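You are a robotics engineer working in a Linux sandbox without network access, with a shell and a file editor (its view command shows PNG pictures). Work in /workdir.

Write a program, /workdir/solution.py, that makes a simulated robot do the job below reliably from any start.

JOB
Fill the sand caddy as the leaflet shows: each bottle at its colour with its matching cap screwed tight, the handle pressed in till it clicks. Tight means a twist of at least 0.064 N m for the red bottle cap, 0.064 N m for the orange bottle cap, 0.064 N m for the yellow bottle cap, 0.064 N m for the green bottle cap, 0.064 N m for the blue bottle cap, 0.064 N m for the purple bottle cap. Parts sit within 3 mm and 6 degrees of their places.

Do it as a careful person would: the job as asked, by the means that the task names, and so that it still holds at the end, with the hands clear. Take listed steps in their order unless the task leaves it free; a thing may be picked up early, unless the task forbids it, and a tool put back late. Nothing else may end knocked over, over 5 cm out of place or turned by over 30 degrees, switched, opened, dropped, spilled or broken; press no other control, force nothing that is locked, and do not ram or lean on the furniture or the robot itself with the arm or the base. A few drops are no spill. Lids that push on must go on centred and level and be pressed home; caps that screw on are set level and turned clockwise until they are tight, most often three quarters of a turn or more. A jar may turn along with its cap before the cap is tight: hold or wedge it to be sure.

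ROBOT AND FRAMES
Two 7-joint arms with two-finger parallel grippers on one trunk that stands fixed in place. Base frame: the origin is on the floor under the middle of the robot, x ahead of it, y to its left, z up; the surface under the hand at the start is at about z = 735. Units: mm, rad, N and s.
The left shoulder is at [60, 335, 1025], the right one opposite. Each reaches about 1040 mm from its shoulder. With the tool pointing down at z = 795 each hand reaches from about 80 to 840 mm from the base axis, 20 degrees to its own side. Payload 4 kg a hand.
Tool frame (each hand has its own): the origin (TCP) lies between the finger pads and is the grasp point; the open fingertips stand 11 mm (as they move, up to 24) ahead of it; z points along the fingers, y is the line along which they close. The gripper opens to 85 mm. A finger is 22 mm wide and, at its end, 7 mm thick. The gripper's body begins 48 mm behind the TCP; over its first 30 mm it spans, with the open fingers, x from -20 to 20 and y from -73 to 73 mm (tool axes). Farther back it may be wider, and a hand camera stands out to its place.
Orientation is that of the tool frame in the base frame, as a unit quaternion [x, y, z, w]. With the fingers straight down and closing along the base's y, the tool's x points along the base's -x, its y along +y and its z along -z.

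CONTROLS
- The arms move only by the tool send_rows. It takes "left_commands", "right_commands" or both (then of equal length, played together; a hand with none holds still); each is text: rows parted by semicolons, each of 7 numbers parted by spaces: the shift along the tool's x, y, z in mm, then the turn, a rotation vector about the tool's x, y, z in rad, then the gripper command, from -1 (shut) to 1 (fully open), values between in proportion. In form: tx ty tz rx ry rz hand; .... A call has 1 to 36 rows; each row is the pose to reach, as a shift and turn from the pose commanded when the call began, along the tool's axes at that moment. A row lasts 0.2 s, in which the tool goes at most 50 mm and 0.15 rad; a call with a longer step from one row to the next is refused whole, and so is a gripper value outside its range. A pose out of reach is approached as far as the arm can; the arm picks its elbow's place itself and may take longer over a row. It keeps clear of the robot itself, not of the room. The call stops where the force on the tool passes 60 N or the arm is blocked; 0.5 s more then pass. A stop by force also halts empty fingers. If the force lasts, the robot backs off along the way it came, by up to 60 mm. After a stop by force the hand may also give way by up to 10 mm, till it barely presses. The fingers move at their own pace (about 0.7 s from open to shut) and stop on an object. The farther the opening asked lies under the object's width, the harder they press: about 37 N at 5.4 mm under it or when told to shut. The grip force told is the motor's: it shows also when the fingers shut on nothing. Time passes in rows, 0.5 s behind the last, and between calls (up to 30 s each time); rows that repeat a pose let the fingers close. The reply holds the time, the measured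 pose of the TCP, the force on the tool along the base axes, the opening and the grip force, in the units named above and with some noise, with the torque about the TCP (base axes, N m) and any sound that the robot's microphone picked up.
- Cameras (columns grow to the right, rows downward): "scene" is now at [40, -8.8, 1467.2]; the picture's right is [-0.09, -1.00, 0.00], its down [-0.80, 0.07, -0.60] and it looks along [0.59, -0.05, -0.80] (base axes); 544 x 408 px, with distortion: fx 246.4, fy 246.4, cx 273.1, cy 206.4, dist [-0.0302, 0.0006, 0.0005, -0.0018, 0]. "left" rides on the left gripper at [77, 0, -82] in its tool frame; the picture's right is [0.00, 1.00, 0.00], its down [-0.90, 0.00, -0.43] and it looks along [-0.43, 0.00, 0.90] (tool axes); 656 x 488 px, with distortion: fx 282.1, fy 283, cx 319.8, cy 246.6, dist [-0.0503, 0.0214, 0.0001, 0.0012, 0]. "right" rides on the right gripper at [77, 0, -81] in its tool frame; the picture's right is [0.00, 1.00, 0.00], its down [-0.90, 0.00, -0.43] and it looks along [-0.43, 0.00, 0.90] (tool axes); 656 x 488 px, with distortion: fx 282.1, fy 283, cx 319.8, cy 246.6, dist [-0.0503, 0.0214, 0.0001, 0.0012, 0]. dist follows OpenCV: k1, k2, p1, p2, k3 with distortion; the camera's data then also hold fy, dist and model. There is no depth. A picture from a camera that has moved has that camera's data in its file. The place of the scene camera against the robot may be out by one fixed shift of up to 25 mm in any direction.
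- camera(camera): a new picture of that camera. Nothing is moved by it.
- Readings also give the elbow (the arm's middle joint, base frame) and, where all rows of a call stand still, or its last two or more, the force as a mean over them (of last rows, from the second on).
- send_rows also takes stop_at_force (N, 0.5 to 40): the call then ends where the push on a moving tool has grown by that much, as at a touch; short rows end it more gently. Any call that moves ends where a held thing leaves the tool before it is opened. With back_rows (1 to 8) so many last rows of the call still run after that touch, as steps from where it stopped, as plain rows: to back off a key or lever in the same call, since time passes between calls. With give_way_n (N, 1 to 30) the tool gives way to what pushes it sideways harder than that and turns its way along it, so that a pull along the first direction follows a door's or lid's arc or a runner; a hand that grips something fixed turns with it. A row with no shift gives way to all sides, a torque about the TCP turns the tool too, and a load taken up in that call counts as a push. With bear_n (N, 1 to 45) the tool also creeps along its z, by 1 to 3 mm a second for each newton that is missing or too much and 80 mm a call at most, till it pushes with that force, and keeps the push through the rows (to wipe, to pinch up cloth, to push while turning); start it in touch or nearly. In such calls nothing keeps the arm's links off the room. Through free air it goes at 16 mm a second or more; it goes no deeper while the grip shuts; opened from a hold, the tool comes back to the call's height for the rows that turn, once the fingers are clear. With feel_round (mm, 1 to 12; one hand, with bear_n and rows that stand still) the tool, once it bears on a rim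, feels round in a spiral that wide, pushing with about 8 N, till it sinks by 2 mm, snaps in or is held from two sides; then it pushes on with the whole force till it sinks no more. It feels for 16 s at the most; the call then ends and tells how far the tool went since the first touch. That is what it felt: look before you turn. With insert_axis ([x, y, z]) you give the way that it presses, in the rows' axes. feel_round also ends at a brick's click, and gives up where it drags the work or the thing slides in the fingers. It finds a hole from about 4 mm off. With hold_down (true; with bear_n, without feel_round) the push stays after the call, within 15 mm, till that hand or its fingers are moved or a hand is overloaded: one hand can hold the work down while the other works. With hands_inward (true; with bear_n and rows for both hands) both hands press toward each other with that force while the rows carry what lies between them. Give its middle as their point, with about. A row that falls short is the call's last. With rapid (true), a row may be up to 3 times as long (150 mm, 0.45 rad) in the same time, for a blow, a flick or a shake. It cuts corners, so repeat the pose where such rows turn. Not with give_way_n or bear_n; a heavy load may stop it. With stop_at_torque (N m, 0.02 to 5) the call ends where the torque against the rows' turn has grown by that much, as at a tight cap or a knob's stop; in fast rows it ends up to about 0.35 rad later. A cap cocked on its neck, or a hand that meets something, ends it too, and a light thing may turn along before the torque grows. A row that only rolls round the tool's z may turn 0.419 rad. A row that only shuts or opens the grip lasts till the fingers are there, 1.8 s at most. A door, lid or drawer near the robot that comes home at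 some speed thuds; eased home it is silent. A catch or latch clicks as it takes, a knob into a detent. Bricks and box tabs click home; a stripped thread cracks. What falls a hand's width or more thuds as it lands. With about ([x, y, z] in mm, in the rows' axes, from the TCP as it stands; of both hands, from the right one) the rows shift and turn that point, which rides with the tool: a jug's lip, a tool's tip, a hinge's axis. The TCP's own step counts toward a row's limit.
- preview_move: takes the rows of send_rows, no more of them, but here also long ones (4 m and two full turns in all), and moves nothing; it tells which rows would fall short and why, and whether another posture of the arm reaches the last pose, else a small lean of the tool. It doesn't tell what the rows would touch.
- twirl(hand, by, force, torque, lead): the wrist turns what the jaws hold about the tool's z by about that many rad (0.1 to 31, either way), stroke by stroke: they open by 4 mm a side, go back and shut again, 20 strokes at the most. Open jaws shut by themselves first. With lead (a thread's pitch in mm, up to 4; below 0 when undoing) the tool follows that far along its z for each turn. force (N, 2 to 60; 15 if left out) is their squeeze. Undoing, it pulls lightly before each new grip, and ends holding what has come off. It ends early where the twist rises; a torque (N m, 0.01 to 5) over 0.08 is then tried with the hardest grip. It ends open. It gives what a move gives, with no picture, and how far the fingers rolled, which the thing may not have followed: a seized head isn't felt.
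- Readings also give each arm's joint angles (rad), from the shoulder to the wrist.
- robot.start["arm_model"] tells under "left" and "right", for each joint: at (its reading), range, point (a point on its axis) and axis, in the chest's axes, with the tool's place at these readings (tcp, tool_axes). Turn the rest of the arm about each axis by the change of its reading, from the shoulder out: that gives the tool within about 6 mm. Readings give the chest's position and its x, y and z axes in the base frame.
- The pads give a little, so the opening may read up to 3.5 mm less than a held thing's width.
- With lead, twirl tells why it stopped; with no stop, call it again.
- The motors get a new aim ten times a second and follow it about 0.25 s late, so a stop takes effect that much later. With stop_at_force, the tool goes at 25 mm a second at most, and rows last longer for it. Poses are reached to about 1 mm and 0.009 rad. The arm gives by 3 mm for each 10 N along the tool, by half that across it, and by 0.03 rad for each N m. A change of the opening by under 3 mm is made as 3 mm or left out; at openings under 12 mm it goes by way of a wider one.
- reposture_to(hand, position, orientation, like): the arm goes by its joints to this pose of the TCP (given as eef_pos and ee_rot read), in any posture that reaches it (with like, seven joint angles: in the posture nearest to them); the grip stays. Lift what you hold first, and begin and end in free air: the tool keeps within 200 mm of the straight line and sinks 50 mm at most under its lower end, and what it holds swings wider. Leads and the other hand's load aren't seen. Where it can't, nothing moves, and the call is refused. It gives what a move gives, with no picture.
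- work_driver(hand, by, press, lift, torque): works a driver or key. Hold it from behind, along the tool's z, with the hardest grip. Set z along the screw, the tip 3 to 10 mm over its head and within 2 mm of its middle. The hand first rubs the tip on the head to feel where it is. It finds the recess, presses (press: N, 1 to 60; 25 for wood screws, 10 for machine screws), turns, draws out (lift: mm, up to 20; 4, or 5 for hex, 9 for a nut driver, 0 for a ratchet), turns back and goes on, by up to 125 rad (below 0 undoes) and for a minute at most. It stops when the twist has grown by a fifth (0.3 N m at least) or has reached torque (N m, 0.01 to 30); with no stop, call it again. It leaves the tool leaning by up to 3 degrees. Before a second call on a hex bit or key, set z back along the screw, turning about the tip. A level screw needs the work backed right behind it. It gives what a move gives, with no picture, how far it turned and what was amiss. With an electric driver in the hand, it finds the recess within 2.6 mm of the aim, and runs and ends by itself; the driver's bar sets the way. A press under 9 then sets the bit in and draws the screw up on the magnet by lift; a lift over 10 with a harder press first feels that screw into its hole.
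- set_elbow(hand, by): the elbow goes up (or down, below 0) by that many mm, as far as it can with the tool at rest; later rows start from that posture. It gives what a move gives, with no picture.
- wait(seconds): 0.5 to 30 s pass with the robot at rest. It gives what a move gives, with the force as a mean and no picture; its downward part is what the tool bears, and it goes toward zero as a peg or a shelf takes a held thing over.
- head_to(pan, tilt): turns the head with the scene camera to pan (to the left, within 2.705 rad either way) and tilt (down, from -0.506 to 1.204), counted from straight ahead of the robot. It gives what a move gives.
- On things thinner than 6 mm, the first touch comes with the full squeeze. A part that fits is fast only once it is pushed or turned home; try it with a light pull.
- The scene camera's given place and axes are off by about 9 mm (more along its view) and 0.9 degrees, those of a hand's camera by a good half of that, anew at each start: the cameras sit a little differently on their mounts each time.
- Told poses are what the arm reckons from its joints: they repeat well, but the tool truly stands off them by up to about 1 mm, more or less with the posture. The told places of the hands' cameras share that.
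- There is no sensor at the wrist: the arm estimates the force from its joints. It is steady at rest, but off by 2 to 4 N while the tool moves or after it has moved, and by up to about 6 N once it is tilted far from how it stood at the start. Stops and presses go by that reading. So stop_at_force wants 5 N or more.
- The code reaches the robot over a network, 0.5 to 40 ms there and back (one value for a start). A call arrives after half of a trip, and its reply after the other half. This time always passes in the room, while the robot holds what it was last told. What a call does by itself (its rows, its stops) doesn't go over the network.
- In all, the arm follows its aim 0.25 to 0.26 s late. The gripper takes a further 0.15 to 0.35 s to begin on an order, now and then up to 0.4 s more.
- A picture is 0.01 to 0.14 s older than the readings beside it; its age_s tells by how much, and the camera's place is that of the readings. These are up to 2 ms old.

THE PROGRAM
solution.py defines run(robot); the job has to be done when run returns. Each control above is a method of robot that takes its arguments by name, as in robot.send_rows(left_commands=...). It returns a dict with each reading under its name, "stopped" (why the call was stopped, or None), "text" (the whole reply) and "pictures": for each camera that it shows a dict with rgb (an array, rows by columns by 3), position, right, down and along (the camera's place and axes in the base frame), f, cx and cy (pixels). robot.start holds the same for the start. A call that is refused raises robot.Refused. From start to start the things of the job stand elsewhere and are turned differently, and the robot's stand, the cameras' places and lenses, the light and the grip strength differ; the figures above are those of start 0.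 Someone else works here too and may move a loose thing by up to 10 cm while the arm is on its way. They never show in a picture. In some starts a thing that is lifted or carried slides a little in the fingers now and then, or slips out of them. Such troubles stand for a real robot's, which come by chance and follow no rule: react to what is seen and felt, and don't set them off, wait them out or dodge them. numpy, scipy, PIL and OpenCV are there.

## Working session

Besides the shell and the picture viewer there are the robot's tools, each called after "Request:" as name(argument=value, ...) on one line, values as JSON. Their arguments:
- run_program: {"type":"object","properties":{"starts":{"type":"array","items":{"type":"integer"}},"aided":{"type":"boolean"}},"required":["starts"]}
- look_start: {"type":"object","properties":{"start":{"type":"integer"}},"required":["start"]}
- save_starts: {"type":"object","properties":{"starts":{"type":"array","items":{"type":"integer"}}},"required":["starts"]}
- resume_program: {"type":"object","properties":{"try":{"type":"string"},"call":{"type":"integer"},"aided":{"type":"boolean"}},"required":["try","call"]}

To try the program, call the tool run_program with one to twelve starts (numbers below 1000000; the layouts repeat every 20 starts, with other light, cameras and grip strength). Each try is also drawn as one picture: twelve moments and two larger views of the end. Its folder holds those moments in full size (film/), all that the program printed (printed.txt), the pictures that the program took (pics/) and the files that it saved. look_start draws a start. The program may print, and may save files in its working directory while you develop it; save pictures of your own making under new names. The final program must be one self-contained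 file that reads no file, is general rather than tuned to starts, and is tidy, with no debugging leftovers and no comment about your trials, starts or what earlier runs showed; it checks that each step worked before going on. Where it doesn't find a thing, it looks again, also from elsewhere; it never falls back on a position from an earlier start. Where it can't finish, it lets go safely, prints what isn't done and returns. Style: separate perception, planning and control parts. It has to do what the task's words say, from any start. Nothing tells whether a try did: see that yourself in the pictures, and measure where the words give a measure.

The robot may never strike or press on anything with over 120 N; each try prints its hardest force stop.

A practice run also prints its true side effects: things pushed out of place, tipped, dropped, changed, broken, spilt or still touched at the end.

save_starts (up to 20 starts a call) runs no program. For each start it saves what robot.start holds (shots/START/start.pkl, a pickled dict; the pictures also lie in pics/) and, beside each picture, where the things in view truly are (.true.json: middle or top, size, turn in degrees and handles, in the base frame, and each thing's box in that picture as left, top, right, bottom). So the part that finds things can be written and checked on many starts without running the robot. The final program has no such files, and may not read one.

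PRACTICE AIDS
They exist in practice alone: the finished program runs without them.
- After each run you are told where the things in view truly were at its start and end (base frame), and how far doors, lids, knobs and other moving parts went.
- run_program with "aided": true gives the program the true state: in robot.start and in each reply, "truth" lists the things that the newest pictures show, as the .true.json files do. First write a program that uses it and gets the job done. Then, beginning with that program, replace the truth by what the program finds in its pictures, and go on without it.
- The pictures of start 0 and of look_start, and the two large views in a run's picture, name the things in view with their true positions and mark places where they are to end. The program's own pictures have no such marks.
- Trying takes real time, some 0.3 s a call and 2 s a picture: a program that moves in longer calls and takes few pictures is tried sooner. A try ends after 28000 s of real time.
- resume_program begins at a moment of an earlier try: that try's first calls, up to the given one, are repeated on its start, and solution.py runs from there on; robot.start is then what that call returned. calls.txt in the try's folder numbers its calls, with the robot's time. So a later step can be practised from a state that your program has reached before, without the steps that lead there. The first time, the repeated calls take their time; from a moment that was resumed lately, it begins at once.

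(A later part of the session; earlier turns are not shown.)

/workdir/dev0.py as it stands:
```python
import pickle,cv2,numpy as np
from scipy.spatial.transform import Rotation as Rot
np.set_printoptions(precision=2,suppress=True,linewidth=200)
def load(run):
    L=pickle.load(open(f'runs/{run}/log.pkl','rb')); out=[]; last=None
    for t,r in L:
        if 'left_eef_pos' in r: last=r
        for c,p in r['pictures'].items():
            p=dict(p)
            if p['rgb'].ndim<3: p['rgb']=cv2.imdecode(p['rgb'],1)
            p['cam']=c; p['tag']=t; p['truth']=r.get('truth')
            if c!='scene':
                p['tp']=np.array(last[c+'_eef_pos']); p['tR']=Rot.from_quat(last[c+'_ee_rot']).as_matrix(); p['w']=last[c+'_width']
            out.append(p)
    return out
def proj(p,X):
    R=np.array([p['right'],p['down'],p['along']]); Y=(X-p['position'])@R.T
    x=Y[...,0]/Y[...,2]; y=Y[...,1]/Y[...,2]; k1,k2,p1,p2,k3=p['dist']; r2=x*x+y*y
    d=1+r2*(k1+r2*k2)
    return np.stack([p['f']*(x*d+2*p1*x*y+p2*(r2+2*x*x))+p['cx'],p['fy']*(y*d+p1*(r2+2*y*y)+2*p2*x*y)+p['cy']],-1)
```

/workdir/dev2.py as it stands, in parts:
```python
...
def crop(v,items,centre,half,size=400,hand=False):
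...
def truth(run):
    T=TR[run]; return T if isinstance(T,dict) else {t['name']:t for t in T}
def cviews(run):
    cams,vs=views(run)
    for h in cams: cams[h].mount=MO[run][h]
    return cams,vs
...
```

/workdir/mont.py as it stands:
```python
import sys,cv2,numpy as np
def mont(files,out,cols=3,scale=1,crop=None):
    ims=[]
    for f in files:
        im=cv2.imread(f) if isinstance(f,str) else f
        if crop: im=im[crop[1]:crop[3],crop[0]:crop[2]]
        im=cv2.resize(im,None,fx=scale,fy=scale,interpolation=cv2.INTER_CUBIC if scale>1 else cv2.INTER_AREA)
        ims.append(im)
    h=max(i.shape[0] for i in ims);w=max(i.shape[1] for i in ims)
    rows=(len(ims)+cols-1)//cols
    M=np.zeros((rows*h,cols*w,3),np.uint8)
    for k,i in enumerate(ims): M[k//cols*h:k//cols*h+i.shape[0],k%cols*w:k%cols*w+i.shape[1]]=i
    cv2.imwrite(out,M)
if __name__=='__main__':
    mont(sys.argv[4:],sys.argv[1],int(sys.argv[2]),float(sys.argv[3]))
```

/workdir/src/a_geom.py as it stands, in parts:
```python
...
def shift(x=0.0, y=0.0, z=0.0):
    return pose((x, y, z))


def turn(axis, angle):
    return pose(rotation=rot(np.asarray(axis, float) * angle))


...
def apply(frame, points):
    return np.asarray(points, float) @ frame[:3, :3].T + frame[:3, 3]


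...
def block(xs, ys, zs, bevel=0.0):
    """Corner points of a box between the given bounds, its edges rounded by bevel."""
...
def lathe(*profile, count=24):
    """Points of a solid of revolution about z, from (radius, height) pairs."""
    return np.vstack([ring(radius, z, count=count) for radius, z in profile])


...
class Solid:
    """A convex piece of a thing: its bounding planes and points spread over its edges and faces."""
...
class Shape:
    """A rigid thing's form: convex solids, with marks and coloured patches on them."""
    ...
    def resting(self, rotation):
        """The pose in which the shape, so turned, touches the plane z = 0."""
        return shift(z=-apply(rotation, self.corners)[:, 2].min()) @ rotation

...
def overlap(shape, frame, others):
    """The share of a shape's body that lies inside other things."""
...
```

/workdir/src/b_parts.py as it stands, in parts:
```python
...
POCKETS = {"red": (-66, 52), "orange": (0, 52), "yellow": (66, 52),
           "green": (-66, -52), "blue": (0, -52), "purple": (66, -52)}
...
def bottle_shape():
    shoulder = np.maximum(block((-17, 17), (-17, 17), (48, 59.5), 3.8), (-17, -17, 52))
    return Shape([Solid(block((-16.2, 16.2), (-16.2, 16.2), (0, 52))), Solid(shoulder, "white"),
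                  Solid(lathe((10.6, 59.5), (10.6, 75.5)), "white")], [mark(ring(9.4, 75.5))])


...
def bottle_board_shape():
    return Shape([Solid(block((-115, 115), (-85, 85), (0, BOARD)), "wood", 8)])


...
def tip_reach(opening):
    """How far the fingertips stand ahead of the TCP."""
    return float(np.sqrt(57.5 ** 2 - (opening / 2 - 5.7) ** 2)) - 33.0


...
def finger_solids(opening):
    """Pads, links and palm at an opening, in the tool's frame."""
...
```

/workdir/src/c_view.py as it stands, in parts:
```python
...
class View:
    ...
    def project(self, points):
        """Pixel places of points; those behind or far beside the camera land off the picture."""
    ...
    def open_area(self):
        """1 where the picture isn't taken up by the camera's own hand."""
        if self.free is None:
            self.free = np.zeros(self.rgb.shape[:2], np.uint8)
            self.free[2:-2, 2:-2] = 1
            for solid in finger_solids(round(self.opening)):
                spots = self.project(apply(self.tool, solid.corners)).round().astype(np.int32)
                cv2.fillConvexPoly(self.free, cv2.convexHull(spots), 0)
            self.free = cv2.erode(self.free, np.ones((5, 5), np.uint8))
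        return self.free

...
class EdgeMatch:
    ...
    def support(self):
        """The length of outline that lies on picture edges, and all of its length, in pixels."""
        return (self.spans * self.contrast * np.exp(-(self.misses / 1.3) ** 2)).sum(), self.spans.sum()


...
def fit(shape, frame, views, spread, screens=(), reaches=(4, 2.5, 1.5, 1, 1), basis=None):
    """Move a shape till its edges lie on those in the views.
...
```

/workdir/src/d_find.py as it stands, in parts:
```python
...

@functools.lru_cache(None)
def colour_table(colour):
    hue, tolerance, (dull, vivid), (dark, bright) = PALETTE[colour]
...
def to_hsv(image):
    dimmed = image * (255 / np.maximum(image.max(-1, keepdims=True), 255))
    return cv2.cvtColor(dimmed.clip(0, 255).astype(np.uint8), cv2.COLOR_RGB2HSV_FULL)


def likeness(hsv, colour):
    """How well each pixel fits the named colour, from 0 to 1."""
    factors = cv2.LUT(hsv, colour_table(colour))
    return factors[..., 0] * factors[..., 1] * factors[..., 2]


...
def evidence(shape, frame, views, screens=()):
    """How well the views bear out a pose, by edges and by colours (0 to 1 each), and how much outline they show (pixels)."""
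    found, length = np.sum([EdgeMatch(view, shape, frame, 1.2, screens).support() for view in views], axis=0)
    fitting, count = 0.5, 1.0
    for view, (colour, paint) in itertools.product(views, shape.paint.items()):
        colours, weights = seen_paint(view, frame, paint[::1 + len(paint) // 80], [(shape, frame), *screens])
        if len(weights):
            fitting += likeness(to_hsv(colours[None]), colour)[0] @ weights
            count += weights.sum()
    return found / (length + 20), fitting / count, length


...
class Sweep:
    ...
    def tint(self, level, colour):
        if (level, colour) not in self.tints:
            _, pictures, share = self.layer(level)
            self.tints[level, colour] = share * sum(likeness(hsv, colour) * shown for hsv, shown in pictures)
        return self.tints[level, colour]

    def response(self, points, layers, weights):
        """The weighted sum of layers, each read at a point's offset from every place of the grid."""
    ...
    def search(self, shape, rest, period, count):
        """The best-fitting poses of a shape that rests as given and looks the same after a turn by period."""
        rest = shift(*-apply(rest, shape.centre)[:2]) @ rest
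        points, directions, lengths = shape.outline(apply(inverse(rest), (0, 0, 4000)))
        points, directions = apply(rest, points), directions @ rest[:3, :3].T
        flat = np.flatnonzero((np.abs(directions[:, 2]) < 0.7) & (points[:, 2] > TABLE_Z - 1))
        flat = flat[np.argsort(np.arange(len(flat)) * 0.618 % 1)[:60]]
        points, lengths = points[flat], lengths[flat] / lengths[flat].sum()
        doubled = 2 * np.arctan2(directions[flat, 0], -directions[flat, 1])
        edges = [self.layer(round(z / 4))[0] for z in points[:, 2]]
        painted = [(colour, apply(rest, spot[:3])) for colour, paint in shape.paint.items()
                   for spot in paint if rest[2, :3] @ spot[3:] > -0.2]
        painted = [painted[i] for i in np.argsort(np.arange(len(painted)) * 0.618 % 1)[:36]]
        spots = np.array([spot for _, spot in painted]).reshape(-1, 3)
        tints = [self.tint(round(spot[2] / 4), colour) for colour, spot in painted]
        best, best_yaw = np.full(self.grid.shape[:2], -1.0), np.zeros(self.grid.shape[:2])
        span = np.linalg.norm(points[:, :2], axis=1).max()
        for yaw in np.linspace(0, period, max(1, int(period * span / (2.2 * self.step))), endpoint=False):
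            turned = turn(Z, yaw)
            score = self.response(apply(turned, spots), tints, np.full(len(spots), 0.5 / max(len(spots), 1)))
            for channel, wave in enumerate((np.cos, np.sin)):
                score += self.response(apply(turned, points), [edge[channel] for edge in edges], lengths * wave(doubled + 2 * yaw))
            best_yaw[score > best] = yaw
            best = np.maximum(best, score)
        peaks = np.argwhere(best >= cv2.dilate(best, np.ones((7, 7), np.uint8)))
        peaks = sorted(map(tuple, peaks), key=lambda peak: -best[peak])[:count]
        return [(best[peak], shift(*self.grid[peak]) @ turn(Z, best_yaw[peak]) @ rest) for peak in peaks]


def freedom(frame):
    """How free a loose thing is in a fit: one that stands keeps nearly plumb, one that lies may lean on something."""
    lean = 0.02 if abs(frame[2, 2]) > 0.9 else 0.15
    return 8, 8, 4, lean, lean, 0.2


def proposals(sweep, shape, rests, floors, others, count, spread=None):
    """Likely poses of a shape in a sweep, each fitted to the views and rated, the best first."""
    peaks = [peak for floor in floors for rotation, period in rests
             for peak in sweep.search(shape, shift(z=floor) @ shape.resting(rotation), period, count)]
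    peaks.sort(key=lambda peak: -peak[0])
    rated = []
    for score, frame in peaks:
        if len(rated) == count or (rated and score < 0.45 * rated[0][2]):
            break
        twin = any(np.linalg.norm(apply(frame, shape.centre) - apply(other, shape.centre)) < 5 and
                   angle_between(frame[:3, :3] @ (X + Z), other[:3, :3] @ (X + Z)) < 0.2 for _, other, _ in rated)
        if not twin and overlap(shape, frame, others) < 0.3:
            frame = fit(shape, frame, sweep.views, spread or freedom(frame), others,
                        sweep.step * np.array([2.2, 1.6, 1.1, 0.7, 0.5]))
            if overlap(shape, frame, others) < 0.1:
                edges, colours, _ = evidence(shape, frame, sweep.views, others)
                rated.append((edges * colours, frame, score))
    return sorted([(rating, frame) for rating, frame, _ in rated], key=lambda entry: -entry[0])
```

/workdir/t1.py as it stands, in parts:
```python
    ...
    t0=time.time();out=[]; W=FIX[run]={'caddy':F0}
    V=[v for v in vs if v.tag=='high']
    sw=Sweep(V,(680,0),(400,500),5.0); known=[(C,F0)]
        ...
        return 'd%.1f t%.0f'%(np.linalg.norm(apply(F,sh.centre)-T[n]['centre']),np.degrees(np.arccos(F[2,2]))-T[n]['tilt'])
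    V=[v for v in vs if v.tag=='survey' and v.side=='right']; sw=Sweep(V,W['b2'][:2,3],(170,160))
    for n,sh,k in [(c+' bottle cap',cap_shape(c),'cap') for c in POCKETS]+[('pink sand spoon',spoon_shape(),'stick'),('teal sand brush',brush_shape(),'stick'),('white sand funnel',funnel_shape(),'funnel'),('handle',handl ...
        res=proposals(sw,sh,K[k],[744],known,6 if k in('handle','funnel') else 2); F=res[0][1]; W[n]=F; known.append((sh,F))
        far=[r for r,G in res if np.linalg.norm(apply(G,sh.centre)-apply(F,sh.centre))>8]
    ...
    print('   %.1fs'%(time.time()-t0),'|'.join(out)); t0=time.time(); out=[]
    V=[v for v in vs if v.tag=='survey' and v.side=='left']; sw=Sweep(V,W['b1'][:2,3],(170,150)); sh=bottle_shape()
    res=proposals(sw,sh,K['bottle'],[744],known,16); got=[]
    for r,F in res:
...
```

```bash
cd /workdir; sed -i 's/overlap(shape, frame, others) < 0.3:/overlap(shape, frame, others) < 0.4:/; s/if overlap(shape, frame, others) < 0.1:/if overlap(shape, frame, others) < 0.33:/' src/d_find.py
sed -i "s/V=\[v for v in vs if v.tag=='high'\]/V=[v for v in vs if v.tag=='high']+vs[6:8]+vs[16:18]/" t1.py
export OMP_NUM_THREADS=1 OPENBLAS_NUM_THREADS=1; python t1.py 0 > o0 2>&1 & python t1.py 1 > o1 2>&1; wait; cat o0 o1 | sed 's/ t0//g'
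```

```text
009_start1 4.4s leaf 0.58/0.09 [ 886. -131.] 10.6 | b2 0.52/0.37 [ 695. -320.] -0.0 | b1 0.60/0.00 [695. 166.] -0.1
   3.6s red 0.73/0.01 d2.4|ora 0.82/0.01 d1.6|yel 0.74/0.01 d2.2|gre 0.67/0.01 d2.8|blu 0.80/0.00 d2.0|pur 0.70/0.00 d1.4|pin 0.58/0.00 d2.0|tea 0.62/0.00 d0.9|whi 0.68/0.14 d1.8|han 0.77/0.45 [ 740. -326.] z751 up0.01
   2.0s yel 0.65 d1.0 t1|pur 0.63 d0.8 t1|gre 0.63 d0.6 t1|red 0.61 d0.7 t1|blu 0.60 d1.0 t1|ora 0.58 d0.7 t1|pur 0.19 d82.0 t82
009_start17 4.0s leaf 0.68/0.16 [842. -37.] -0.9 | b2 0.57/0.32 [ 645. -219.] -0.1 | b1 0.43/0.00 [645. 266.] 0.2
   3.5s red 0.79/0.01 d0.2|ora 0.86/0.01 d0.5|yel 0.75/0.01 d0.7|gre 0.68/0.01 d1.5|blu 0.80/0.00 d0.5|pur 0.70/0.00 d0.4|pin 0.48/0.00 d0.4|tea 0.71/0.03 d0.6|whi 0.74/0.33 d0.8 t-2|han 0.67/0.23 [ 719. -292.] z750 up1.00
   2.1s yel 0.65 d0.9|red 0.65 d0.9|pur 0.64 d0.8|gre 0.63 d0.9 t1|blu 0.61 d0.8|ora 0.57 d0.9|pur 0.27 d45.9 t82
010_start20 4.2s leaf 0.60/0.18 [ 741. -101.] 2.9 | b2 0.48/0.38 [ 595. -269.] 0.0 | b1 0.47/0.00 [595. 216.] 0.0
   4.0s red 0.78/0.01 d1.6|ora 0.83/0.01 d1.0|yel 0.81/0.01 d1.1|gre 0.75/0.01 d0.8|blu 0.82/0.00 d1.1|pur 0.76/0.00 d0.9|pin 0.13/0.01 d7.0|tea 0.65/0.02 d0.9|whi 0.73/0.26 d1.0|han 0.78/0.45 [ 633. -277.] z753 up0.01
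   1.8s red 0.66 d1.0|pur 0.66 d1.1 t1|gre 0.64 d0.9|yel 0.61 d0.6|blu 0.59 d0.6 t1|ora 0.59 d1.4 t1|gre 0.18 d96.9 t92
010_start23 3.7s leaf 0.51/0.14 [ 865. -157.] -2.0 | b2 0.52/0.36 [ 695. -369.] 0.1 | b1 0.53/0.00 [689. 114.] 6.2
   3.5s red 0.76/0.01 d1.9|ora 0.77/0.01 d1.6|yel 0.83/0.01 d1.8|gre 0.72/0.01 d1.5|blu 0.78/0.00 d1.5|pur 0.70/0.00 d1.5|pin 0.47/0.00 d1.8|tea 0.62/0.00 d1.7|whi 0.66/0.17 d1.8|han 0.59/0.22 [ 770. -441.] z750 up1.00
   1.9s pur 0.64 d1.1 t1|red 0.63 d0.6 t1|gre 0.62 d1.6|yel 0.61 d0.7|blu 0.60 d1.3 t1|ora 0.57 d1.7|gre 0.17 d40.5 t92
010_start26 4.6s leaf 0.58/0.10 [796.  94.] -1.3 | b2 0.67/0.40 [ 645. -221.] 0.1 | b1 0.49/0.00 [645. 265.] 0.1
   3.7s red 0.82/0.01 d0.7 t1|ora 0.83/0.01 d0.7|yel 0.80/0.01 d0.9|gre 0.74/0.01 d1.6|blu 0.86/0.00 d0.8|pur 0.73/0.00 d1.6|pin 0.63/0.00 d0.8|tea 0.73/0.00 d0.5|whi 0.76/0.24 d0.4|han 0.77/0.50 [ 687. -151.] z753 up0.00
   1.8s pur 0.69 d1.2 t1|red 0.68 d1.0 t1|yel 0.67 d1.4|blu 0.67 d1.1 t1|gre 0.66 d1.0 t1|ora 0.64 d1.7 t1|gre 0.22 d85.3 t91
010_start29 4.1s leaf 0.56/0.13 [754. -38.] -1.1 | b2 0.54/0.39 [ 595. -219.] 0.1 | b1 0.42/0.00 [585. 273.] 174.8
   3.9s red 0.74/0.01 d0.6|ora 0.76/0.00 d0.7|yel 0.68/0.00 d0.8|gre 0.60/0.00 d2.7|blu 0.81/0.00 d0.6|pur 0.73/0.00 d0.6|pin 0.43/0.07 d0.4 t1|tea 0.52/0.01 d0.6 t1|whi 0.67/0.27 d0.8|han 0.54/0.20 [ 669. -291.] z749 up1.00
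   1.8s red 0.63 d0.6|gre 0.62 d1.4|pur 0.60 d1.1|yel 0.60 d1.0|blu 0.57 d0.8 t1|ora 0.51 d1.1|gre 0.17 d86.8 t94
010_start32 4.2s leaf 0.63/0.28 [762. -46.] -0.2 | b2 0.64/0.32 [ 595. -270.] 0.1 | b1 0.47/0.00 [597. 220.] 0.3
   4.0s red 0.77/0.01 d1.7|ora 0.87/0.01 d1.6|yel 0.86/0.01 d1.4|gre 0.72/0.01 d1.8|blu 0.86/0.00 d1.7|pur 0.78/0.00 d1.6|pin 0.60/0.00 d1.5|tea 0.70/0.01 d0.8|whi 0.76/0.18 d1.0|han 0.71/0.20 [ 636. -398.] z744 up0.00
   1.9s yel 0.66 d1.8 t1|red 0.64 d1.6 t1|pur 0.64 d2.0|gre 0.64 d1.1 t1|blu 0.63 d1.7 t1|ora 0.58 d1.9 t1|pur 0.16 d117.7 t79
010_start35 4.7s leaf 0.59/0.26 [774.   9.] 4.1 | b2 0.69/0.40 [ 595. -320.] -0.1 | b1 0.50/0.00 [595. 166.] 0.0
   4.0s red 0.78/0.01 d1.1|ora 0.75/0.01 d0.9|yel 0.77/0.01 d1.2|gre 0.72/0.01 d1.4|blu 0.86/0.00 d1.1|pur 0.74/0.00 d0.8|pin 0.60/0.00 d1.0|tea 0.67/0.00 d1.0|whi 0.72/0.25 d0.7|han 0.66/0.18 [ 670. -393.] z750 up1.00
   2.0s red 0.68 d0.9 t1|blu 0.65 d1.0 t1|gre 0.65 d0.5|pur 0.63 d0.8 t1|ora 0.56 d0.6|yel 0.30 d30.7 t-0|red 0.16 d55.8 t99
009_start14 4.4s leaf 0.61/0.15 [ 780. -209.] -11.6 | b2 0.51/0.34 [ 594. -371.] -0.1 | b1 0.49/0.00 [595. 114.] -0.1
   3.6s red 0.79/0.01 d0.6|ora 0.85/0.01 d2.0|yel 0.82/0.00 d1.5|gre 0.71/0.00 d0.8|blu 0.84/0.00 d1.9|pur 0.78/0.00 d1.0|pin 0.60/0.07 d1.6|tea 0.73/0.01 d1.5|whi 0.77/0.26 d1.1|han 0.70/0.23 [ 669. -444.] z749 up1.00
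   1.7s gre 0.77 d1.4 t-1|yel 0.68 d0.6|red 0.66 d0.9|pur 0.66 d1.1 t1|blu 0.60 d1.0 t1|ora 0.57 d1.2|ora 0.20 d67.7 t91
009_start19 3.9s leaf 0.55/0.15 [778. -38.] -10.5 | b2 0.64/0.38 [ 595. -269.] 0.2 | b1 0.45/0.00 [594. 216.] 0.2
   3.5s red 0.72/0.01 d0.6|ora 0.82/0.01 d1.2|yel 0.76/0.01 d0.7|gre 0.71/0.01 d0.9|blu 0.80/0.00 d0.6|pur 0.76/0.00 d1.0|pin 0.02/0.00 d142.2 t1|tea 0.63/0.01 d1.3|whi 0.24/0.21 d247.5 t10|han 0.71/0.34 [ 695. -287.] z754 up-0.00
   2.0s gre 0.69 d0.6 t1|red 0.68 d0.5|pur 0.67 d0.7|yel 0.62 d0.7|blu 0.61 d0.2 t1|ora 0.59 d1.0 t1|ora 0.35 d97.2 t91
010_start22 4.1s leaf 0.61/0.13 [794. -13.] 3.2 | b2 0.62/0.62 [ 595. -270.] -0.0 | b1 0.44/0.00 [594. 216.] -0.2
   3.5s red 0.75/0.01 d2.3|ora 0.85/0.01 d2.0|yel 0.83/0.01 d2.1|gre 0.66/0.01 d0.8|blu 0.81/0.00 d2.3|pur 0.79/0.00 d1.5|pin 0.00/0.00 d111.5|tea 0.70/0.00 d1.3|whi 0.69/0.25 d1.3|han 0.60/0.24 [ 704. -344.] z744 up1.00
   1.8s yel 0.65 d0.6|red 0.65 d0.7|pur 0.62 d1.2|blu 0.60 d0.6 t1|ora 0.53 d0.8 t1|gre 0.24 d28.7 t1|pur 0.17 d57.6 t91
010_start25 4.4s leaf 0.53/0.15 [812.  -3.] 1.5 | b2 0.60/0.35 [ 645. -221.] -0.2 | b1 0.52/0.00 [646. 264.] -0.0
   3.9s red 0.75/0.01 d2.1|ora 0.83/0.01 d2.0|yel 0.77/0.01 d1.9|gre 0.67/0.01 d2.4|blu 0.79/0.00 d2.8|pur 0.75/0.00 d1.6|pin 0.00/0.00 d121.5|tea 0.65/0.01 d1.8|whi 0.74/0.21 d1.5|han 0.61/0.18 [ 720. -294.] z749 up1.00
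   1.8s gre 0.62 d1.0 t1|pur 0.57 d1.1 t1|red 0.56 d0.9|yel 0.55 d1.0|ora 0.52 d0.7|blu 0.23 d38.7 t-2|gre 0.23 d70.0 t86
010_start28 4.3s leaf 0.61/0.28 [788.  41.] -13.4 | b2 0.62/0.28 [ 595. -270.] 0.1 | b1 0.52/0.00 [595. 215.] -0.0
   4.0s red 0.77/0.01 d0.3|ora 0.84/0.01 d0.8|yel 0.85/0.00 d1.1|gre 0.72/0.01 d2.0|blu 0.79/0.00 d0.9|pur 0.77/0.00 d0.5|pin 0.00/0.00 d117.9|tea 0.71/0.00 d0.4|whi 0.75/0.12 d0.7|han 0.78/0.43 [ 633. -289.] z753 up0.00
   1.8s pur 0.68 d1.3|red 0.67 d1.1|gre 0.65 d1.2|yel 0.65 d1.3 t1|blu 0.62 d1.3|ora 0.59 d2.1|pur 0.19 d97.9 t87
010_start31 4.3s leaf 0.63/0.12 [859. -81.] 2.7 | b2 0.46/0.31 [ 695. -370.] 0.1 | b1 0.43/0.00 [689. 116.] 3.4
   3.8s red 0.75/0.01 d0.7|ora 0.85/0.01 d0.7|yel 0.77/0.01 d0.8|gre 0.73/0.01 d0.9|blu 0.82/0.01 d0.5|pur 0.73/0.00 d0.6|pin 0.00/0.00 d121.0|tea 0.68/0.00 d0.4|whi 0.65/0.15 d1.1 t1|han 0.58/0.22 [ 770. -442.] z750 up1.00
   1.9s yel 0.64 d1.1|gre 0.64 d1.9|pur 0.63 d1.6|blu 0.62 d1.0|red 0.61 d1.3|ora 0.51 d2.1|pur 0.23 d101.0 t83
010_start33 4.3s leaf 0.57/0.15 [798.  17.] -6.6 | b2 0.57/0.57 [ 595. -270.] 0.2 | b1 0.48/0.00 [595. 215.] -0.1
   3.7s red 0.79/0.01 d1.6|ora 0.87/0.01 d1.0|yel 0.74/0.01 d1.0|gre 0.72/0.01 d1.7|blu 0.82/0.00 d0.9|pur 0.69/0.00 d0.5|pin 0.56/0.00 d1.5|tea 0.69/0.01 d1.2|whi 0.73/0.18 d0.9|han 0.77/0.32 [ 733. -294.] z753 up-0.01
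   1.8s red 0.70 d0.4|gre 0.69 d0.4|yel 0.67 d0.5|pur 0.64 d0.9 t1|ora 0.58 d1.2 t1|blu 0.23 d24.4|ora 0.18 d62.9 t79
010_start38 4.4s leaf 0.61/0.16 [873.  42.] -4.4 | b2 0.55/0.35 [ 695. -320.] -0.0 | b1 0.52/0.00 [694. 165.] -0.1
   3.8s red 0.79/0.01 d1.5|ora 0.86/0.01 d1.2|yel 0.82/0.01 d1.0|gre 0.78/0.01 d0.6|blu 0.87/0.00 d1.3|pur 0.79/0.00 d0.6|pin 0.00/0.00 d119.0|tea 0.69/0.00 d1.1|whi 0.74/0.20 d0.2|han 0.66/0.21 [ 770. -392.] z749 up1.00
   1.9s gre 0.71 d1.5 t1|red 0.69 d1.7|pur 0.68 d1.7 t1|ora 0.65 d1.8 t1|yel 0.64 d1.4 t1|blu 0.64 d1.2 t1|pur 0.28 d110.3 t92
```

```bash
cd /workdir; cat > t2.py <<'E'
exec(open('dev2.py').read())
FIX={**pickle.load(open('FIX0.pkl','rb')),**pickle.load(open('FIX1.pkl','rb'))}
ims=[]; B1=bottle_board_shape(); sh=bottle_shape()
for run in ('010_start23','010_start29','010_start22','010_start25','010_start33','010_start35'):
    cams,vs=cviews(run); W=FIX[run]; V=[v for v in vs if v.tag=='survey' and v.side=='left']
    it=[(B1,W['b1'])]+[(sh,W[n]) for n in W if 'sand bottle' in n]
    for v in V[::3]: ims.append(crop(v,it,W['b1'][:3,3]+[0,0,30],175,400))
run='009_start19'; cams,vs=cviews(run); W=FIX[run]; t=truth(run)['white sand funnel']; print(t)
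for v in [v for v in vs if v.tag=='survey' and v.side=='right']: ims.append(crop(v,[],t['centre'],90,400))
mont(ims,'v/a.png',4,1)
E
python t2.py
```

```text
{'name': 'white sand funnel', 'centre': [722.0, -218.0, 752.0], 'size': [40.0, 40.0, 64.0], 'yaw': -47.0, 'tilt': 64, 'foot_top_z': [716.0, 789.0]}
```

View /workdir/v/a.png

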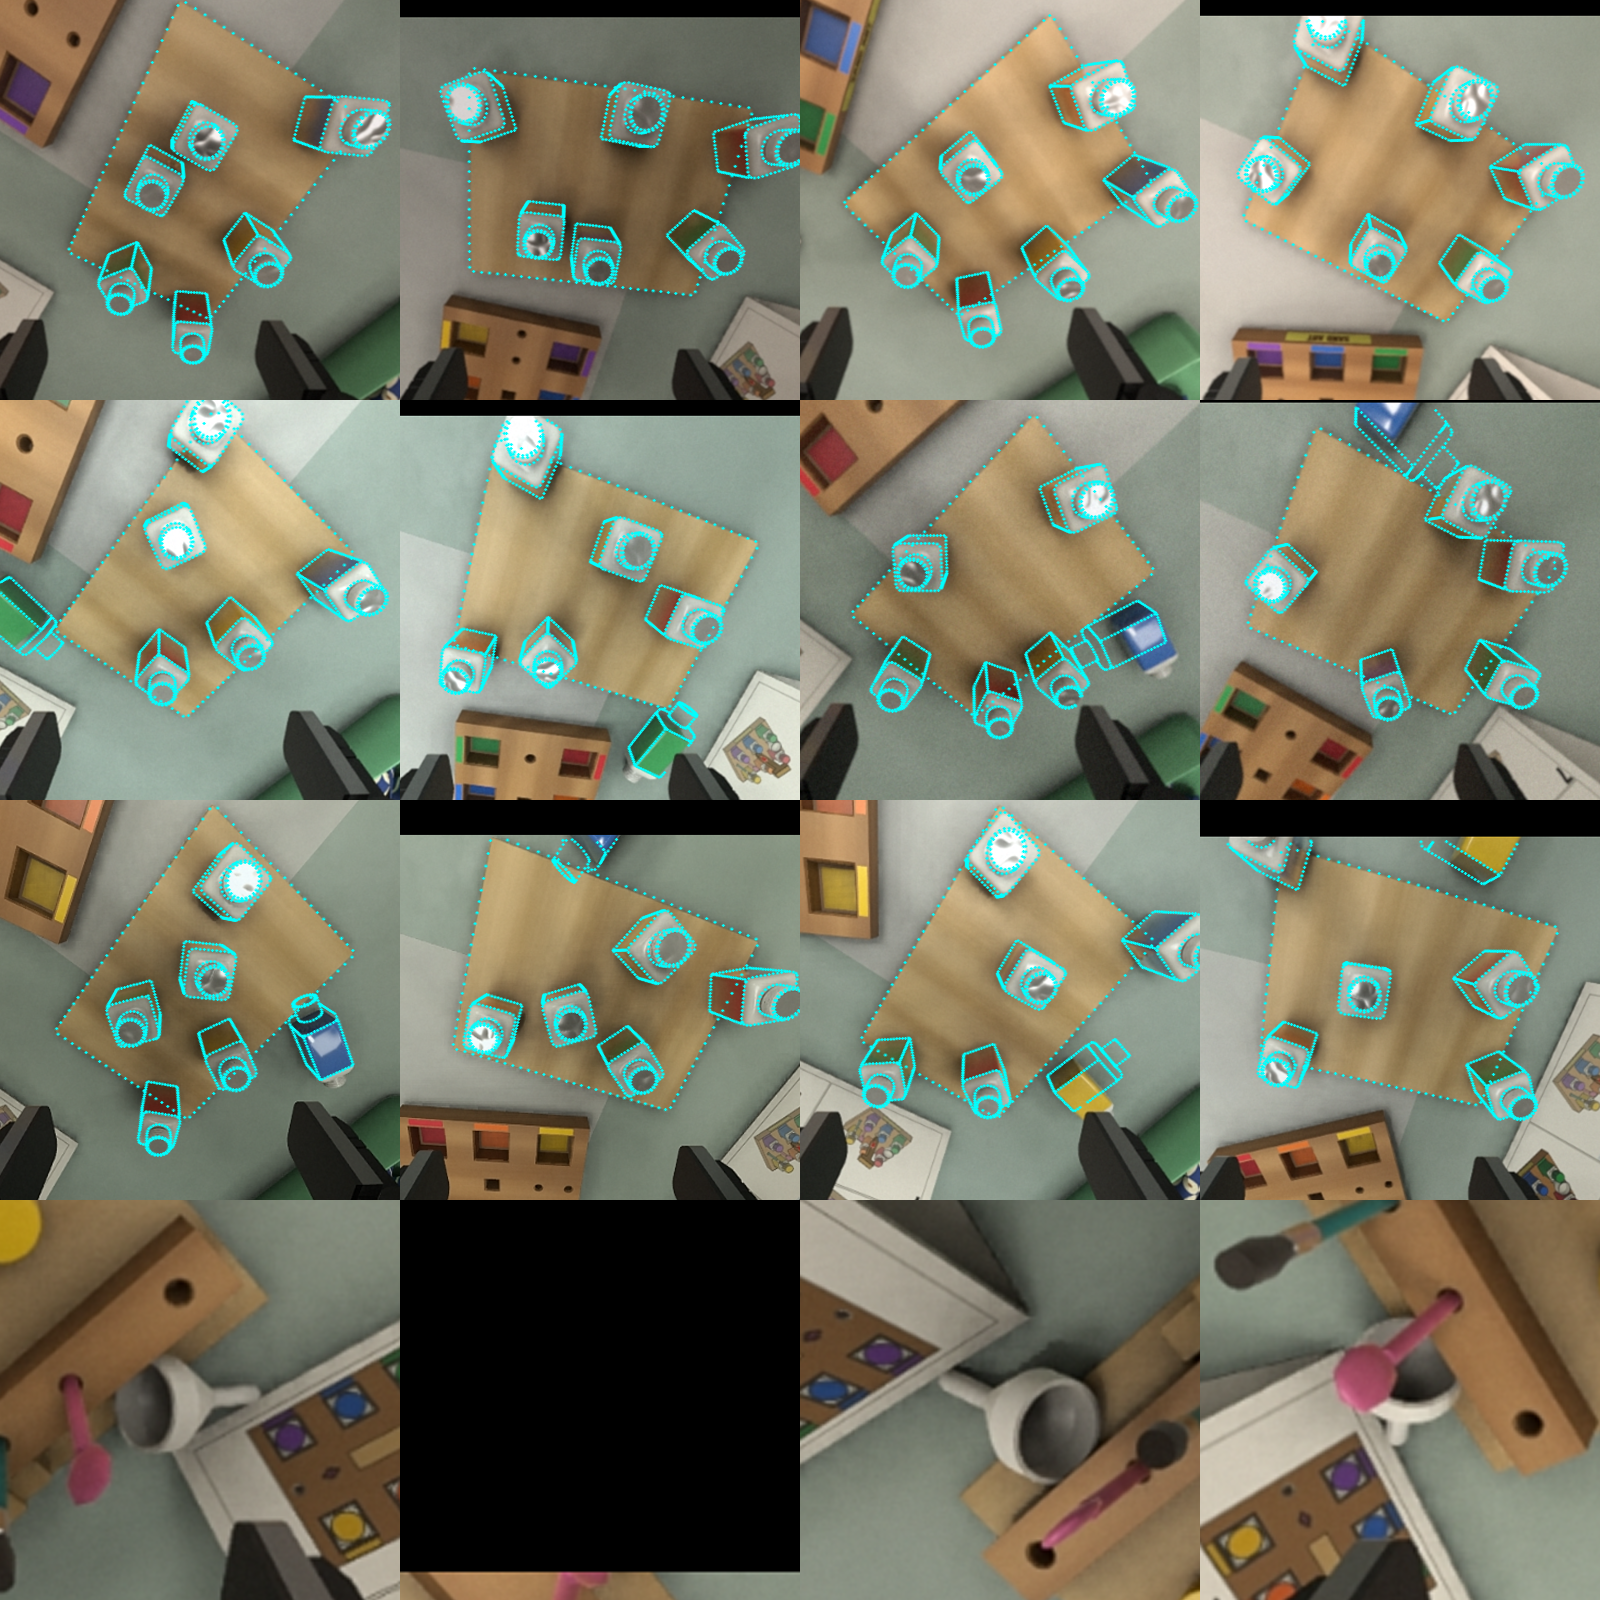

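```bash
cd /workdir
python - <<'E'
s=open('src/d_find.py').read()
s=s.replace('''    factors = cv2.LUT(hsv, colour_table(colour))''','''    if colour == "sand":
        return np.max([likeness(hsv, sand) for sand in POCKETS], axis=0)
    factors = cv2.LUT(hsv, colour_table(colour))''')
s=s.replace('''            fitting += likeness(to_hsv(colours[None]), colour)[0] @ weights
            count += weights.sum()''','''            weights = weights ** 2 * (1 + len(paint) // 80)
            fitting += likeness(to_hsv(colours[None]), colour)[0] @ weights
            count += weights.sum()''')
a=s.index('        painted = [(colour, apply'); b=s.index('        peaks = np.argwhere')
s=s[:a]+'''        painted = [(colour, apply(rest, spot[:3]), (0.4 + rest[2, :3] @ spot[3:]) ** 2)
                   for colour, paint in shape.paint.items() for spot in paint if rest[2, :3] @ spot[3:] > -0.2]
        shares = np.cumsum([share for _, _, share in painted])
        painted = [painted[i] for i in np.searchsorted(shares, (np.arange(32) + 0.5) / 32 * shares[-1])]
        spots = np.array([spot for _, spot, _ in painted])
        tints = [self.tint(round(spot[2] / 4), colour) for colour, spot, _ in painted]
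        best, best_yaw = np.full(self.grid.shape[:2], -1.0), np.zeros(self.grid.shape[:2])
        span = np.linalg.norm(points[:, :2], axis=1).max()
        for yaw in np.linspace(0, period, max(1, int(period * span / (2.2 * self.step))), endpoint=False):
            turned = turn(Z, yaw)
            lined = sum(self.response(apply(turned, points), [edge[k] for edge in edges], lengths * wave(doubled + 2 * yaw))
                        for k, wave in enumerate((np.cos, np.sin)))
            score = (0.2 + np.maximum(lined, 0)) * (0.15 + self.response(apply(turned, spots), tints, [1 / 32] * 32))
            best_yaw[score > best] = yaw
            best = np.maximum(best, score)
'''+s[b:]
a=s.index('def freedom')
s=s[:a]+'''LEVEL = (10, 10, 0, 0, 0, 0.1)
LOOSE = (8, 8, 5, 0.15, 0.15, 0.2)


def proposals(sweep, shape, rests, floors, others, tries, spread):
    """Likely poses of a shape in a sweep, each fitted to the views and rated, the best first."""
    peaks = [peak for floor in floors for rotation, period in rests
             for peak in sweep.search(shape, shift(z=floor) @ shape.resting(rotation), period, tries)]
    peaks.sort(key=lambda peak: -peak[0])
    rated, sure = [], []
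    for score, frame in peaks:
        if len(rated) == tries or score < 0.3 * peaks[0][0]:
            break
        if overlap(shape, frame, others) < 0.4 and overlap(shape, frame, sure) < 0.3:
            frame = fit(shape, frame, sweep.views, spread, others, sweep.step * np.array([2.4, 1.8, 1.3, 0.9, 0.6, 0.5]))
            edges, colours, _ = evidence(shape, frame, sweep.views, others)
            rated.append((edges * colours * (overlap(shape, frame, others) < 0.33), frame))
            if rated[-1][0] > 0.56:
                sure.append((shape, frame))
    return sorted(rated, key=lambda entry: -entry[0])
'''
open('src/d_find.py','w').write(s)

s=open('src/c_view.py').read()
s=s.replace('''        return (self.spans * self.contrast * np.exp(-(self.misses / 1.3) ** 2)).sum(), self.spans.sum()''','''        tolerance = 0.9 + 0.4 * np.linalg.norm(self.slopes, axis=1)
        return (self.spans * self.contrast * np.exp(-(self.misses / tolerance) ** 2)).sum(), self.spans.sum()''')
s=s.replace('''            for solid in finger_solids(round(self.opening)):
                spots = self.project(apply(self.tool, solid.corners)).round().astype(np.int32)''','''            for part in finger_parts(self.opening):
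                spots = self.project(apply(self.tool, part)).round().astype(np.int32)''')
open('src/c_view.py','w').write(s)

s=open('src/b_parts.py').read()
s=s.replace('(0, 52))), Solid(shoulder','(0, 52)), "sand"), Solid(shoulder')
a=s.index('@functools.lru_cache(None)\ndef finger_solids')
s=s[:a]+'''def finger_parts(opening):
    """Corner points of the pads, the links and the palm at an opening, in the tool's frame."""
    y, tip = opening / 2, tip_reach(opening)
    crank = 0.8 * (1 - opening / 85)
    knuckle = (30.6 + 31.5 * np.cos(crank) + 4.1 * np.sin(crank), -83.5 + 31.5 * np.sin(crank) - 4.1 * np.cos(crank))

    def bar(half_width, radius, *joints):
        return [(x, a + radius * np.cos(t), b + radius * np.sin(t))
                for x in (-half_width, half_width) for a, b in joints for t in np.arange(8) * np.pi / 4]

    inner, outer = (y + 7.5, tip - 44.5), (y + 25.5, tip - 51)
    pad = [(x, y + a, tip + b) for x in (-11, 11) for a, b in ((0, 0), (7, 0), (12, -20), (14, -38), (0, -38))]
    parts = [pad, bar(13.5, 6, inner, outer), bar(19.5, 6.5, inner, (13.2, -77.5)),
             bar(13.5, 6.5, outer, knuckle, (30.6, -83.5))]
    palm = np.vstack([block((-30, 30), (-38, 38), (-100, -66)), lathe((38, -100), (38, -78), count=12)])
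    return [np.array(part) * (1, side, 1) for part in parts for side in (1, -1)] + [palm]


@functools.lru_cache(None)
def hand_shape(opening):
    """The gripper with its camera and the wrist behind it, for a whole number of mm of opening."""
    bulk = [lathe((46, -100), (46, -300), count=12), block((30, 95), (-18, 18), (-105, -68)),
            block((30, 80), (-47, 47), (-175, -130))]
    return Shape([Solid(part, spacing=4) for part in finger_parts(opening)] + [Solid(part, spacing=8) for part in bulk])
'''
open('src/b_parts.py','w').write(s)
E
sed -i "s/proposals(sw,sh,K\[k\],\[744\],known,6 if k in('handle','funnel') else 2)/proposals(sw,sh,K[k],[735,744],known,8 if k in('handle','funnel') else 3,LOOSE)/; s/\[744\],known,16)/[735,744],known,16,LOOSE)/; s/(170,160)/(190,180)/; s/(170,150)/(200,180)/" t1.py
export OMP_NUM_THREADS=1 OPENBLAS_NUM_THREADS=1; python t1.py 0 > o0 2>&1 & python t1.py 1 > o1 2>&1; wait; cat o0 o1 | sed 's/ t-\?[01]\b//g' | sed 's/red.*|pin/pin/' | cut -c1-150 | grep -v leaf
```

```text
   4.2s pin 0.62/0.21 d2.0|tea 0.70/0.02 d0.8|whi 0.74/0.16 d1.9|han 0.79/0.30 [ 740. -326.] z751 up0.01
   2.5s yel 0.65 d1.0|pur 0.64 d0.8|ora 0.59 d0.5|red 0.58 d0.6|gre 0.57 d0.5|blu 0.53 d1.0|pur 0.14 d95.5 t88
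   4.2s pin 0.55/0.03 d1.3|tea 0.75/0.03 d0.6|whi 0.76/0.30 d0.8 t-2|han 0.71/0.23 [ 719. -292.] z750 up1.00
   2.1s yel 0.69 d0.9|blu 0.64 d0.8|pur 0.61 d0.8|red 0.61 d0.9|ora 0.59 d1.0|gre 0.57 d1.0|gre 0.15 d94.6 t97
   4.0s pin 0.58/0.10 d1.0|tea 0.75/0.04 d1.0|whi 0.78/0.42 d1.1|han 0.80/0.28 [ 633. -277.] z753 up0.01
   2.0s red 0.65 d1.0|pur 0.64 d1.2|yel 0.60 d0.6|ora 0.59 d1.3|gre 0.55 d1.0|blu 0.50 d0.6|ora 0.13 d104.9 t97
   4.6s pin 0.51/0.25 d1.8|tea 0.65/0.00 d1.7|whi 0.72/0.32 d1.8|han 0.64/0.33 [ 770. -440.] z750 up1.00
   2.3s pur 0.66 d1.2|yel 0.60 d0.7|gre 0.57 d1.7|ora 0.57 d1.7|red 0.56 d0.6|blu 0.51 d1.4|pur 0.10 d100.7 t90
   4.7s pin 0.67/0.24 d0.8|tea 0.77/0.00 d0.6|whi 0.81/0.25 d0.5|han 0.79/0.47 [ 687. -151.] z753 up0.00
   2.0s yel 0.71 d1.4|pur 0.67 d1.2|red 0.63 d1.0|ora 0.62 d1.8|gre 0.53 d1.2|blu 0.52 d1.3|pur 0.14 d117.1 t95
Traceback (most recent call last):
  File "/workdir/t1.py", line 24, in <module>
    res=proposals(sw,sh,K[k],[735,744],known,8 if k in('handle','funnel') else 3,LOOSE); F=res[0][1]; W[n]=F; known.append((sh,F))
                                                                                           ~~~^^^
IndexError: list index out of range
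   4.2s pin 0.64/0.16 d1.7|tea 0.78/0.02 d1.6|whi 0.81/0.43 d1.0|han 0.74/0.25 [ 669. -444.] z750 up1.00
   1.9s gre 0.70 d1.4|yel 0.70 d0.6|pur 0.67 d1.0|red 0.67 d0.9|ora 0.59 d1.2|blu 0.51 d1.3 t2|gre 0.12 d53.0 t-69
Traceback (most recent call last):
  File "/workdir/t1.py", line 16, in <module>
    F=fit(sh,res[0][1],vs,FL,known,reaches=(8,5,3,2,1)); W[n]=F; known.append((sh,F))
             ~~~^^^
IndexError: list index out of range
```

```bash
cd /workdir; python - <<'E'
s=open('src/d_find.py').read()
s=s.replace("period, tries)]\n    peaks.sort(key=lambda peak: -peak[0])","period, 10 + tries)]\n    peaks = sorted((peak for peak in peaks if overlap(shape, peak[1], others) < 0.4), key=lambda peak: -peak[0])")
s=s.replace("if overlap(shape, frame, others) < 0.4 and overlap(shape, frame, sure) < 0.3:","if overlap(shape, frame, sure) < 0.3:")
open('src/d_find.py','w').write(s)
E
export OMP_NUM_THREADS=1 OPENBLAS_NUM_THREADS=1; python t1.py 0 > o0 2>&1 & python t1.py 1 > o1 2>&1; wait; (tail -9 o0; tail -21 o1) | sed 's/ t-\?[01]\b//g'  | cut -c1-230
```

```text
010_start29 3.0s leaf 0.56/0.13 [755. -38.] -1.1 | b2 0.39/0.39 [ 595. -219.] -179.7 | b1 0.41/0.23 [585. 273.] 174.8
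   4.5s red 0.06/0.00 d156.9 t92|ora 0.78/0.00 d0.6|yel 0.70/0.00 d0.6 t3|gre 0.19/0.08 d254.1 t2|blu 0.82/0.00 d0.6|pur 0.75/0.00 d0.6|pin 0.43/0.17 d0.1 t2|tea 0.50/0.01 d0.8|whi 0.72/0.42 d2.1 t3|han 0.58/0.34 [ 669. -291.] z75
   2.0s red 0.61 d0.6|yel 0.59 d1.0|gre 0.58 d1.4|pur 0.58 d1.2|ora 0.50 d1.7 t2|blu 0.43 d0.8|pur 0.13 d120.8 t97
010_start32 2.9s leaf 0.61/0.29 [762. -46.] -0.2 | b2 0.65/0.33 [ 595. -270.] 0.1 | b1 0.47/0.30 [597. 220.] 0.3
   4.1s red 0.75/0.00 d1.0 t2|ora 0.88/0.00 d1.6 t2|yel 0.88/0.00 d1.4 t2|gre 0.74/0.00 d1.6 t2|blu 0.88/0.00 d1.7|pur 0.77/0.00 d1.5 t2|pin 0.65/0.24 d1.5|tea 0.75/0.04 d0.8|whi 0.81/0.41 d1.2|han 0.75/0.21 [ 636. -398.] z743 up0
   2.0s yel 0.67 d1.9|pur 0.63 d2.0|gre 0.61 d1.1|red 0.61 d1.7|blu 0.61 d1.7|ora 0.58 d1.8|pur 0.10 d121.8 t90
010_start35 3.3s leaf 0.59/0.28 [774.   9.] 4.1 | b2 0.69/0.26 [ 595. -320.] -0.1 | b1 0.50/0.26 [595. 166.] 0.0
   4.4s red 0.80/0.00 d1.1|ora 0.75/0.00 d1.0|yel 0.76/0.00 d1.1|gre 0.75/0.00 d1.2 t2|blu 0.87/0.00 d1.1|pur 0.78/0.00 d1.1|pin 0.64/0.19 d1.1|tea 0.76/0.00 d1.0|whi 0.77/0.19 d0.7|han 0.71/0.24 [ 670. -393.] z750 up1.00
   2.2s yel 0.69 d0.5|red 0.67 d0.9|pur 0.61 d0.9|ora 0.54 d0.6|gre 0.52 d0.5|blu 0.50 d1.0|ora 0.13 d106.0 t87
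009_start19 3.1s leaf 0.57/0.15 [778. -38.] -10.4 | b2 0.64/0.38 [ 595. -269.] 0.2 | b1 0.45/0.19 [594. 216.] 0.2
   4.0s red 0.74/0.00 d0.7|ora 0.84/0.00 d1.2|yel 0.79/0.00 d0.6 t2|gre 0.75/0.00 d0.8 t2|blu 0.83/0.00 d0.6|pur 0.77/0.00 d0.9 t2|pin 0.64/0.21 d1.4|tea 0.68/0.01 d1.2|whi 0.24/0.21 d247.5 t10|han 0.75/0.28 [ 695. -287.] z754 up-
   1.9s pur 0.70 d0.7|red 0.65 d0.5|gre 0.64 d0.7|yel 0.61 d0.7|ora 0.60 d1.0|blu 0.53 d1.2|gre 0.11 d73.0 t2
010_start22 3.1s leaf 0.62/0.16 [794. -13.] 3.2 | b2 0.61/0.19 [ 595. -270.] -0.0 | b1 0.44/0.19 [594. 216.] -0.2
   4.0s red 0.76/0.00 d2.3|ora 0.86/0.00 d2.0|yel 0.85/0.00 d2.2|gre 0.71/0.00 d0.8|blu 0.84/0.00 d2.3|pur 0.79/0.00 d1.7 t2|pin 0.60/0.25 d2.3|tea 0.72/0.01 d1.5|whi 0.75/0.27 d1.4|han 0.68/0.25 [ 705. -344.] z744 up1.00
   1.9s gre 0.74 d0.2|yel 0.65 d0.6|red 0.62 d0.7|pur 0.56 d1.1|blu 0.48 d0.5|ora 0.48 d0.4|gre 0.15 d61.7
010_start25 3.1s leaf 0.53/0.15 [812.  -3.] 1.6 | b2 0.59/0.26 [ 645. -221.] -0.2 | b1 0.52/0.22 [646. 264.] -0.0
   4.1s red 0.77/0.00 d2.2|ora 0.84/0.00 d2.1|yel 0.78/0.00 d2.0|gre 0.72/0.00 d2.4|blu 0.82/0.00 d2.9|pur 0.76/0.00 d1.9 t2|pin 0.56/0.16 d3.0|tea 0.74/0.00 d1.8|whi 0.79/0.29 d1.4|han 0.66/0.23 [ 720. -294.] z749 up1.00
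   2.0s blu 0.65 d1.6|yel 0.55 d1.0|red 0.53 d1.0|ora 0.51 d0.9|gre 0.50 d1.1|pur 0.50 d1.3
010_start28 3.1s leaf 0.60/0.09 [788.  41.] -13.4 | b2 0.62/0.25 [ 595. -270.] 0.1 | b1 0.52/0.28 [595. 215.] -0.0
   4.0s red 0.78/0.00 d0.8|ora 0.86/0.00 d0.9|yel 0.81/0.00 d1.0|gre 0.75/0.00 d2.0|blu 0.86/0.00 d0.9|pur 0.79/0.00 d0.5|pin 0.62/0.20 d0.9|tea 0.74/0.06 d0.4|whi 0.81/0.22 d0.9|han 0.80/0.34 [ 633. -289.] z753 up0.00
   1.9s pur 0.70 d1.3|yel 0.68 d1.4|red 0.66 d1.2|blu 0.59 d1.3|ora 0.58 d2.2|gre 0.54 d1.5|pur 0.17 d75.6 t2
010_start31 3.0s leaf 0.62/0.12 [859. -81.] 2.7 | b2 0.45/0.31 [ 695. -370.] 0.1 | b1 0.43/0.27 [689. 116.] 3.4
   4.1s red 0.77/0.00 d0.7|ora 0.86/0.00 d0.7|yel 0.81/0.00 d0.8 t2|gre 0.77/0.00 d0.9|blu 0.84/0.00 d0.4|pur 0.76/0.00 d0.6|pin 0.53/0.20 d0.7|tea 0.69/0.00 d0.4|whi 0.72/0.17 d1.3 t2|han 0.64/0.27 [ 770. -442.] z751 up1.00
   1.8s yel 0.64 d1.1|gre 0.64 d1.8|pur 0.62 d1.6|red 0.59 d1.3|blu 0.58 d1.0|ora 0.52 d2.1|gre 0.14 d109.6 t6
010_start33 2.9s leaf 0.55/0.18 [798.  17.] -6.6 | b2 0.56/0.29 [ 595. -270.] 0.2 | b1 0.47/0.23 [595. 215.] -0.1
   4.0s red 0.81/0.00 d1.1 t2|ora 0.87/0.00 d1.0|yel 0.76/0.00 d0.9 t2|gre 0.75/0.00 d1.4 t2|blu 0.84/0.00 d0.9|pur 0.71/0.00 d0.6|pin 0.61/0.16 d1.5|tea 0.74/0.04 d1.3|whi 0.79/0.18 d0.9|han 0.80/0.21 [ 733. -294.] z753 up-0.01
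   1.8s blu 0.71 d1.7|yel 0.67 d0.5|gre 0.67 d0.4|red 0.65 d0.4|pur 0.63 d0.9|ora 0.57 d1.3|gre 0.10 d100.4 t94
010_start38 3.4s leaf 0.60/0.10 [873.  42.] -4.4 | b2 0.55/0.35 [ 695. -320.] -0.0 | b1 0.52/0.22 [694. 165.] -0.1
   4.4s red 0.80/0.00 d1.5|ora 0.86/0.00 d1.2|yel 0.83/0.00 d0.9|gre 0.82/0.00 d0.7 t2|blu 0.88/0.00 d1.4|pur 0.80/0.00 d0.6|pin 0.60/0.00 d1.7|tea 0.74/0.00 d1.2|whi 0.80/0.19 d0.4|han 0.71/0.22 [ 769. -392.] z749 up1.00
   2.1s red 0.68 d1.7|gre 0.67 d1.6|pur 0.67 d1.7|ora 0.66 d1.9|yel 0.64 d1.5|blu 0.54 d1.6|pur 0.17 d61.4 t2
```

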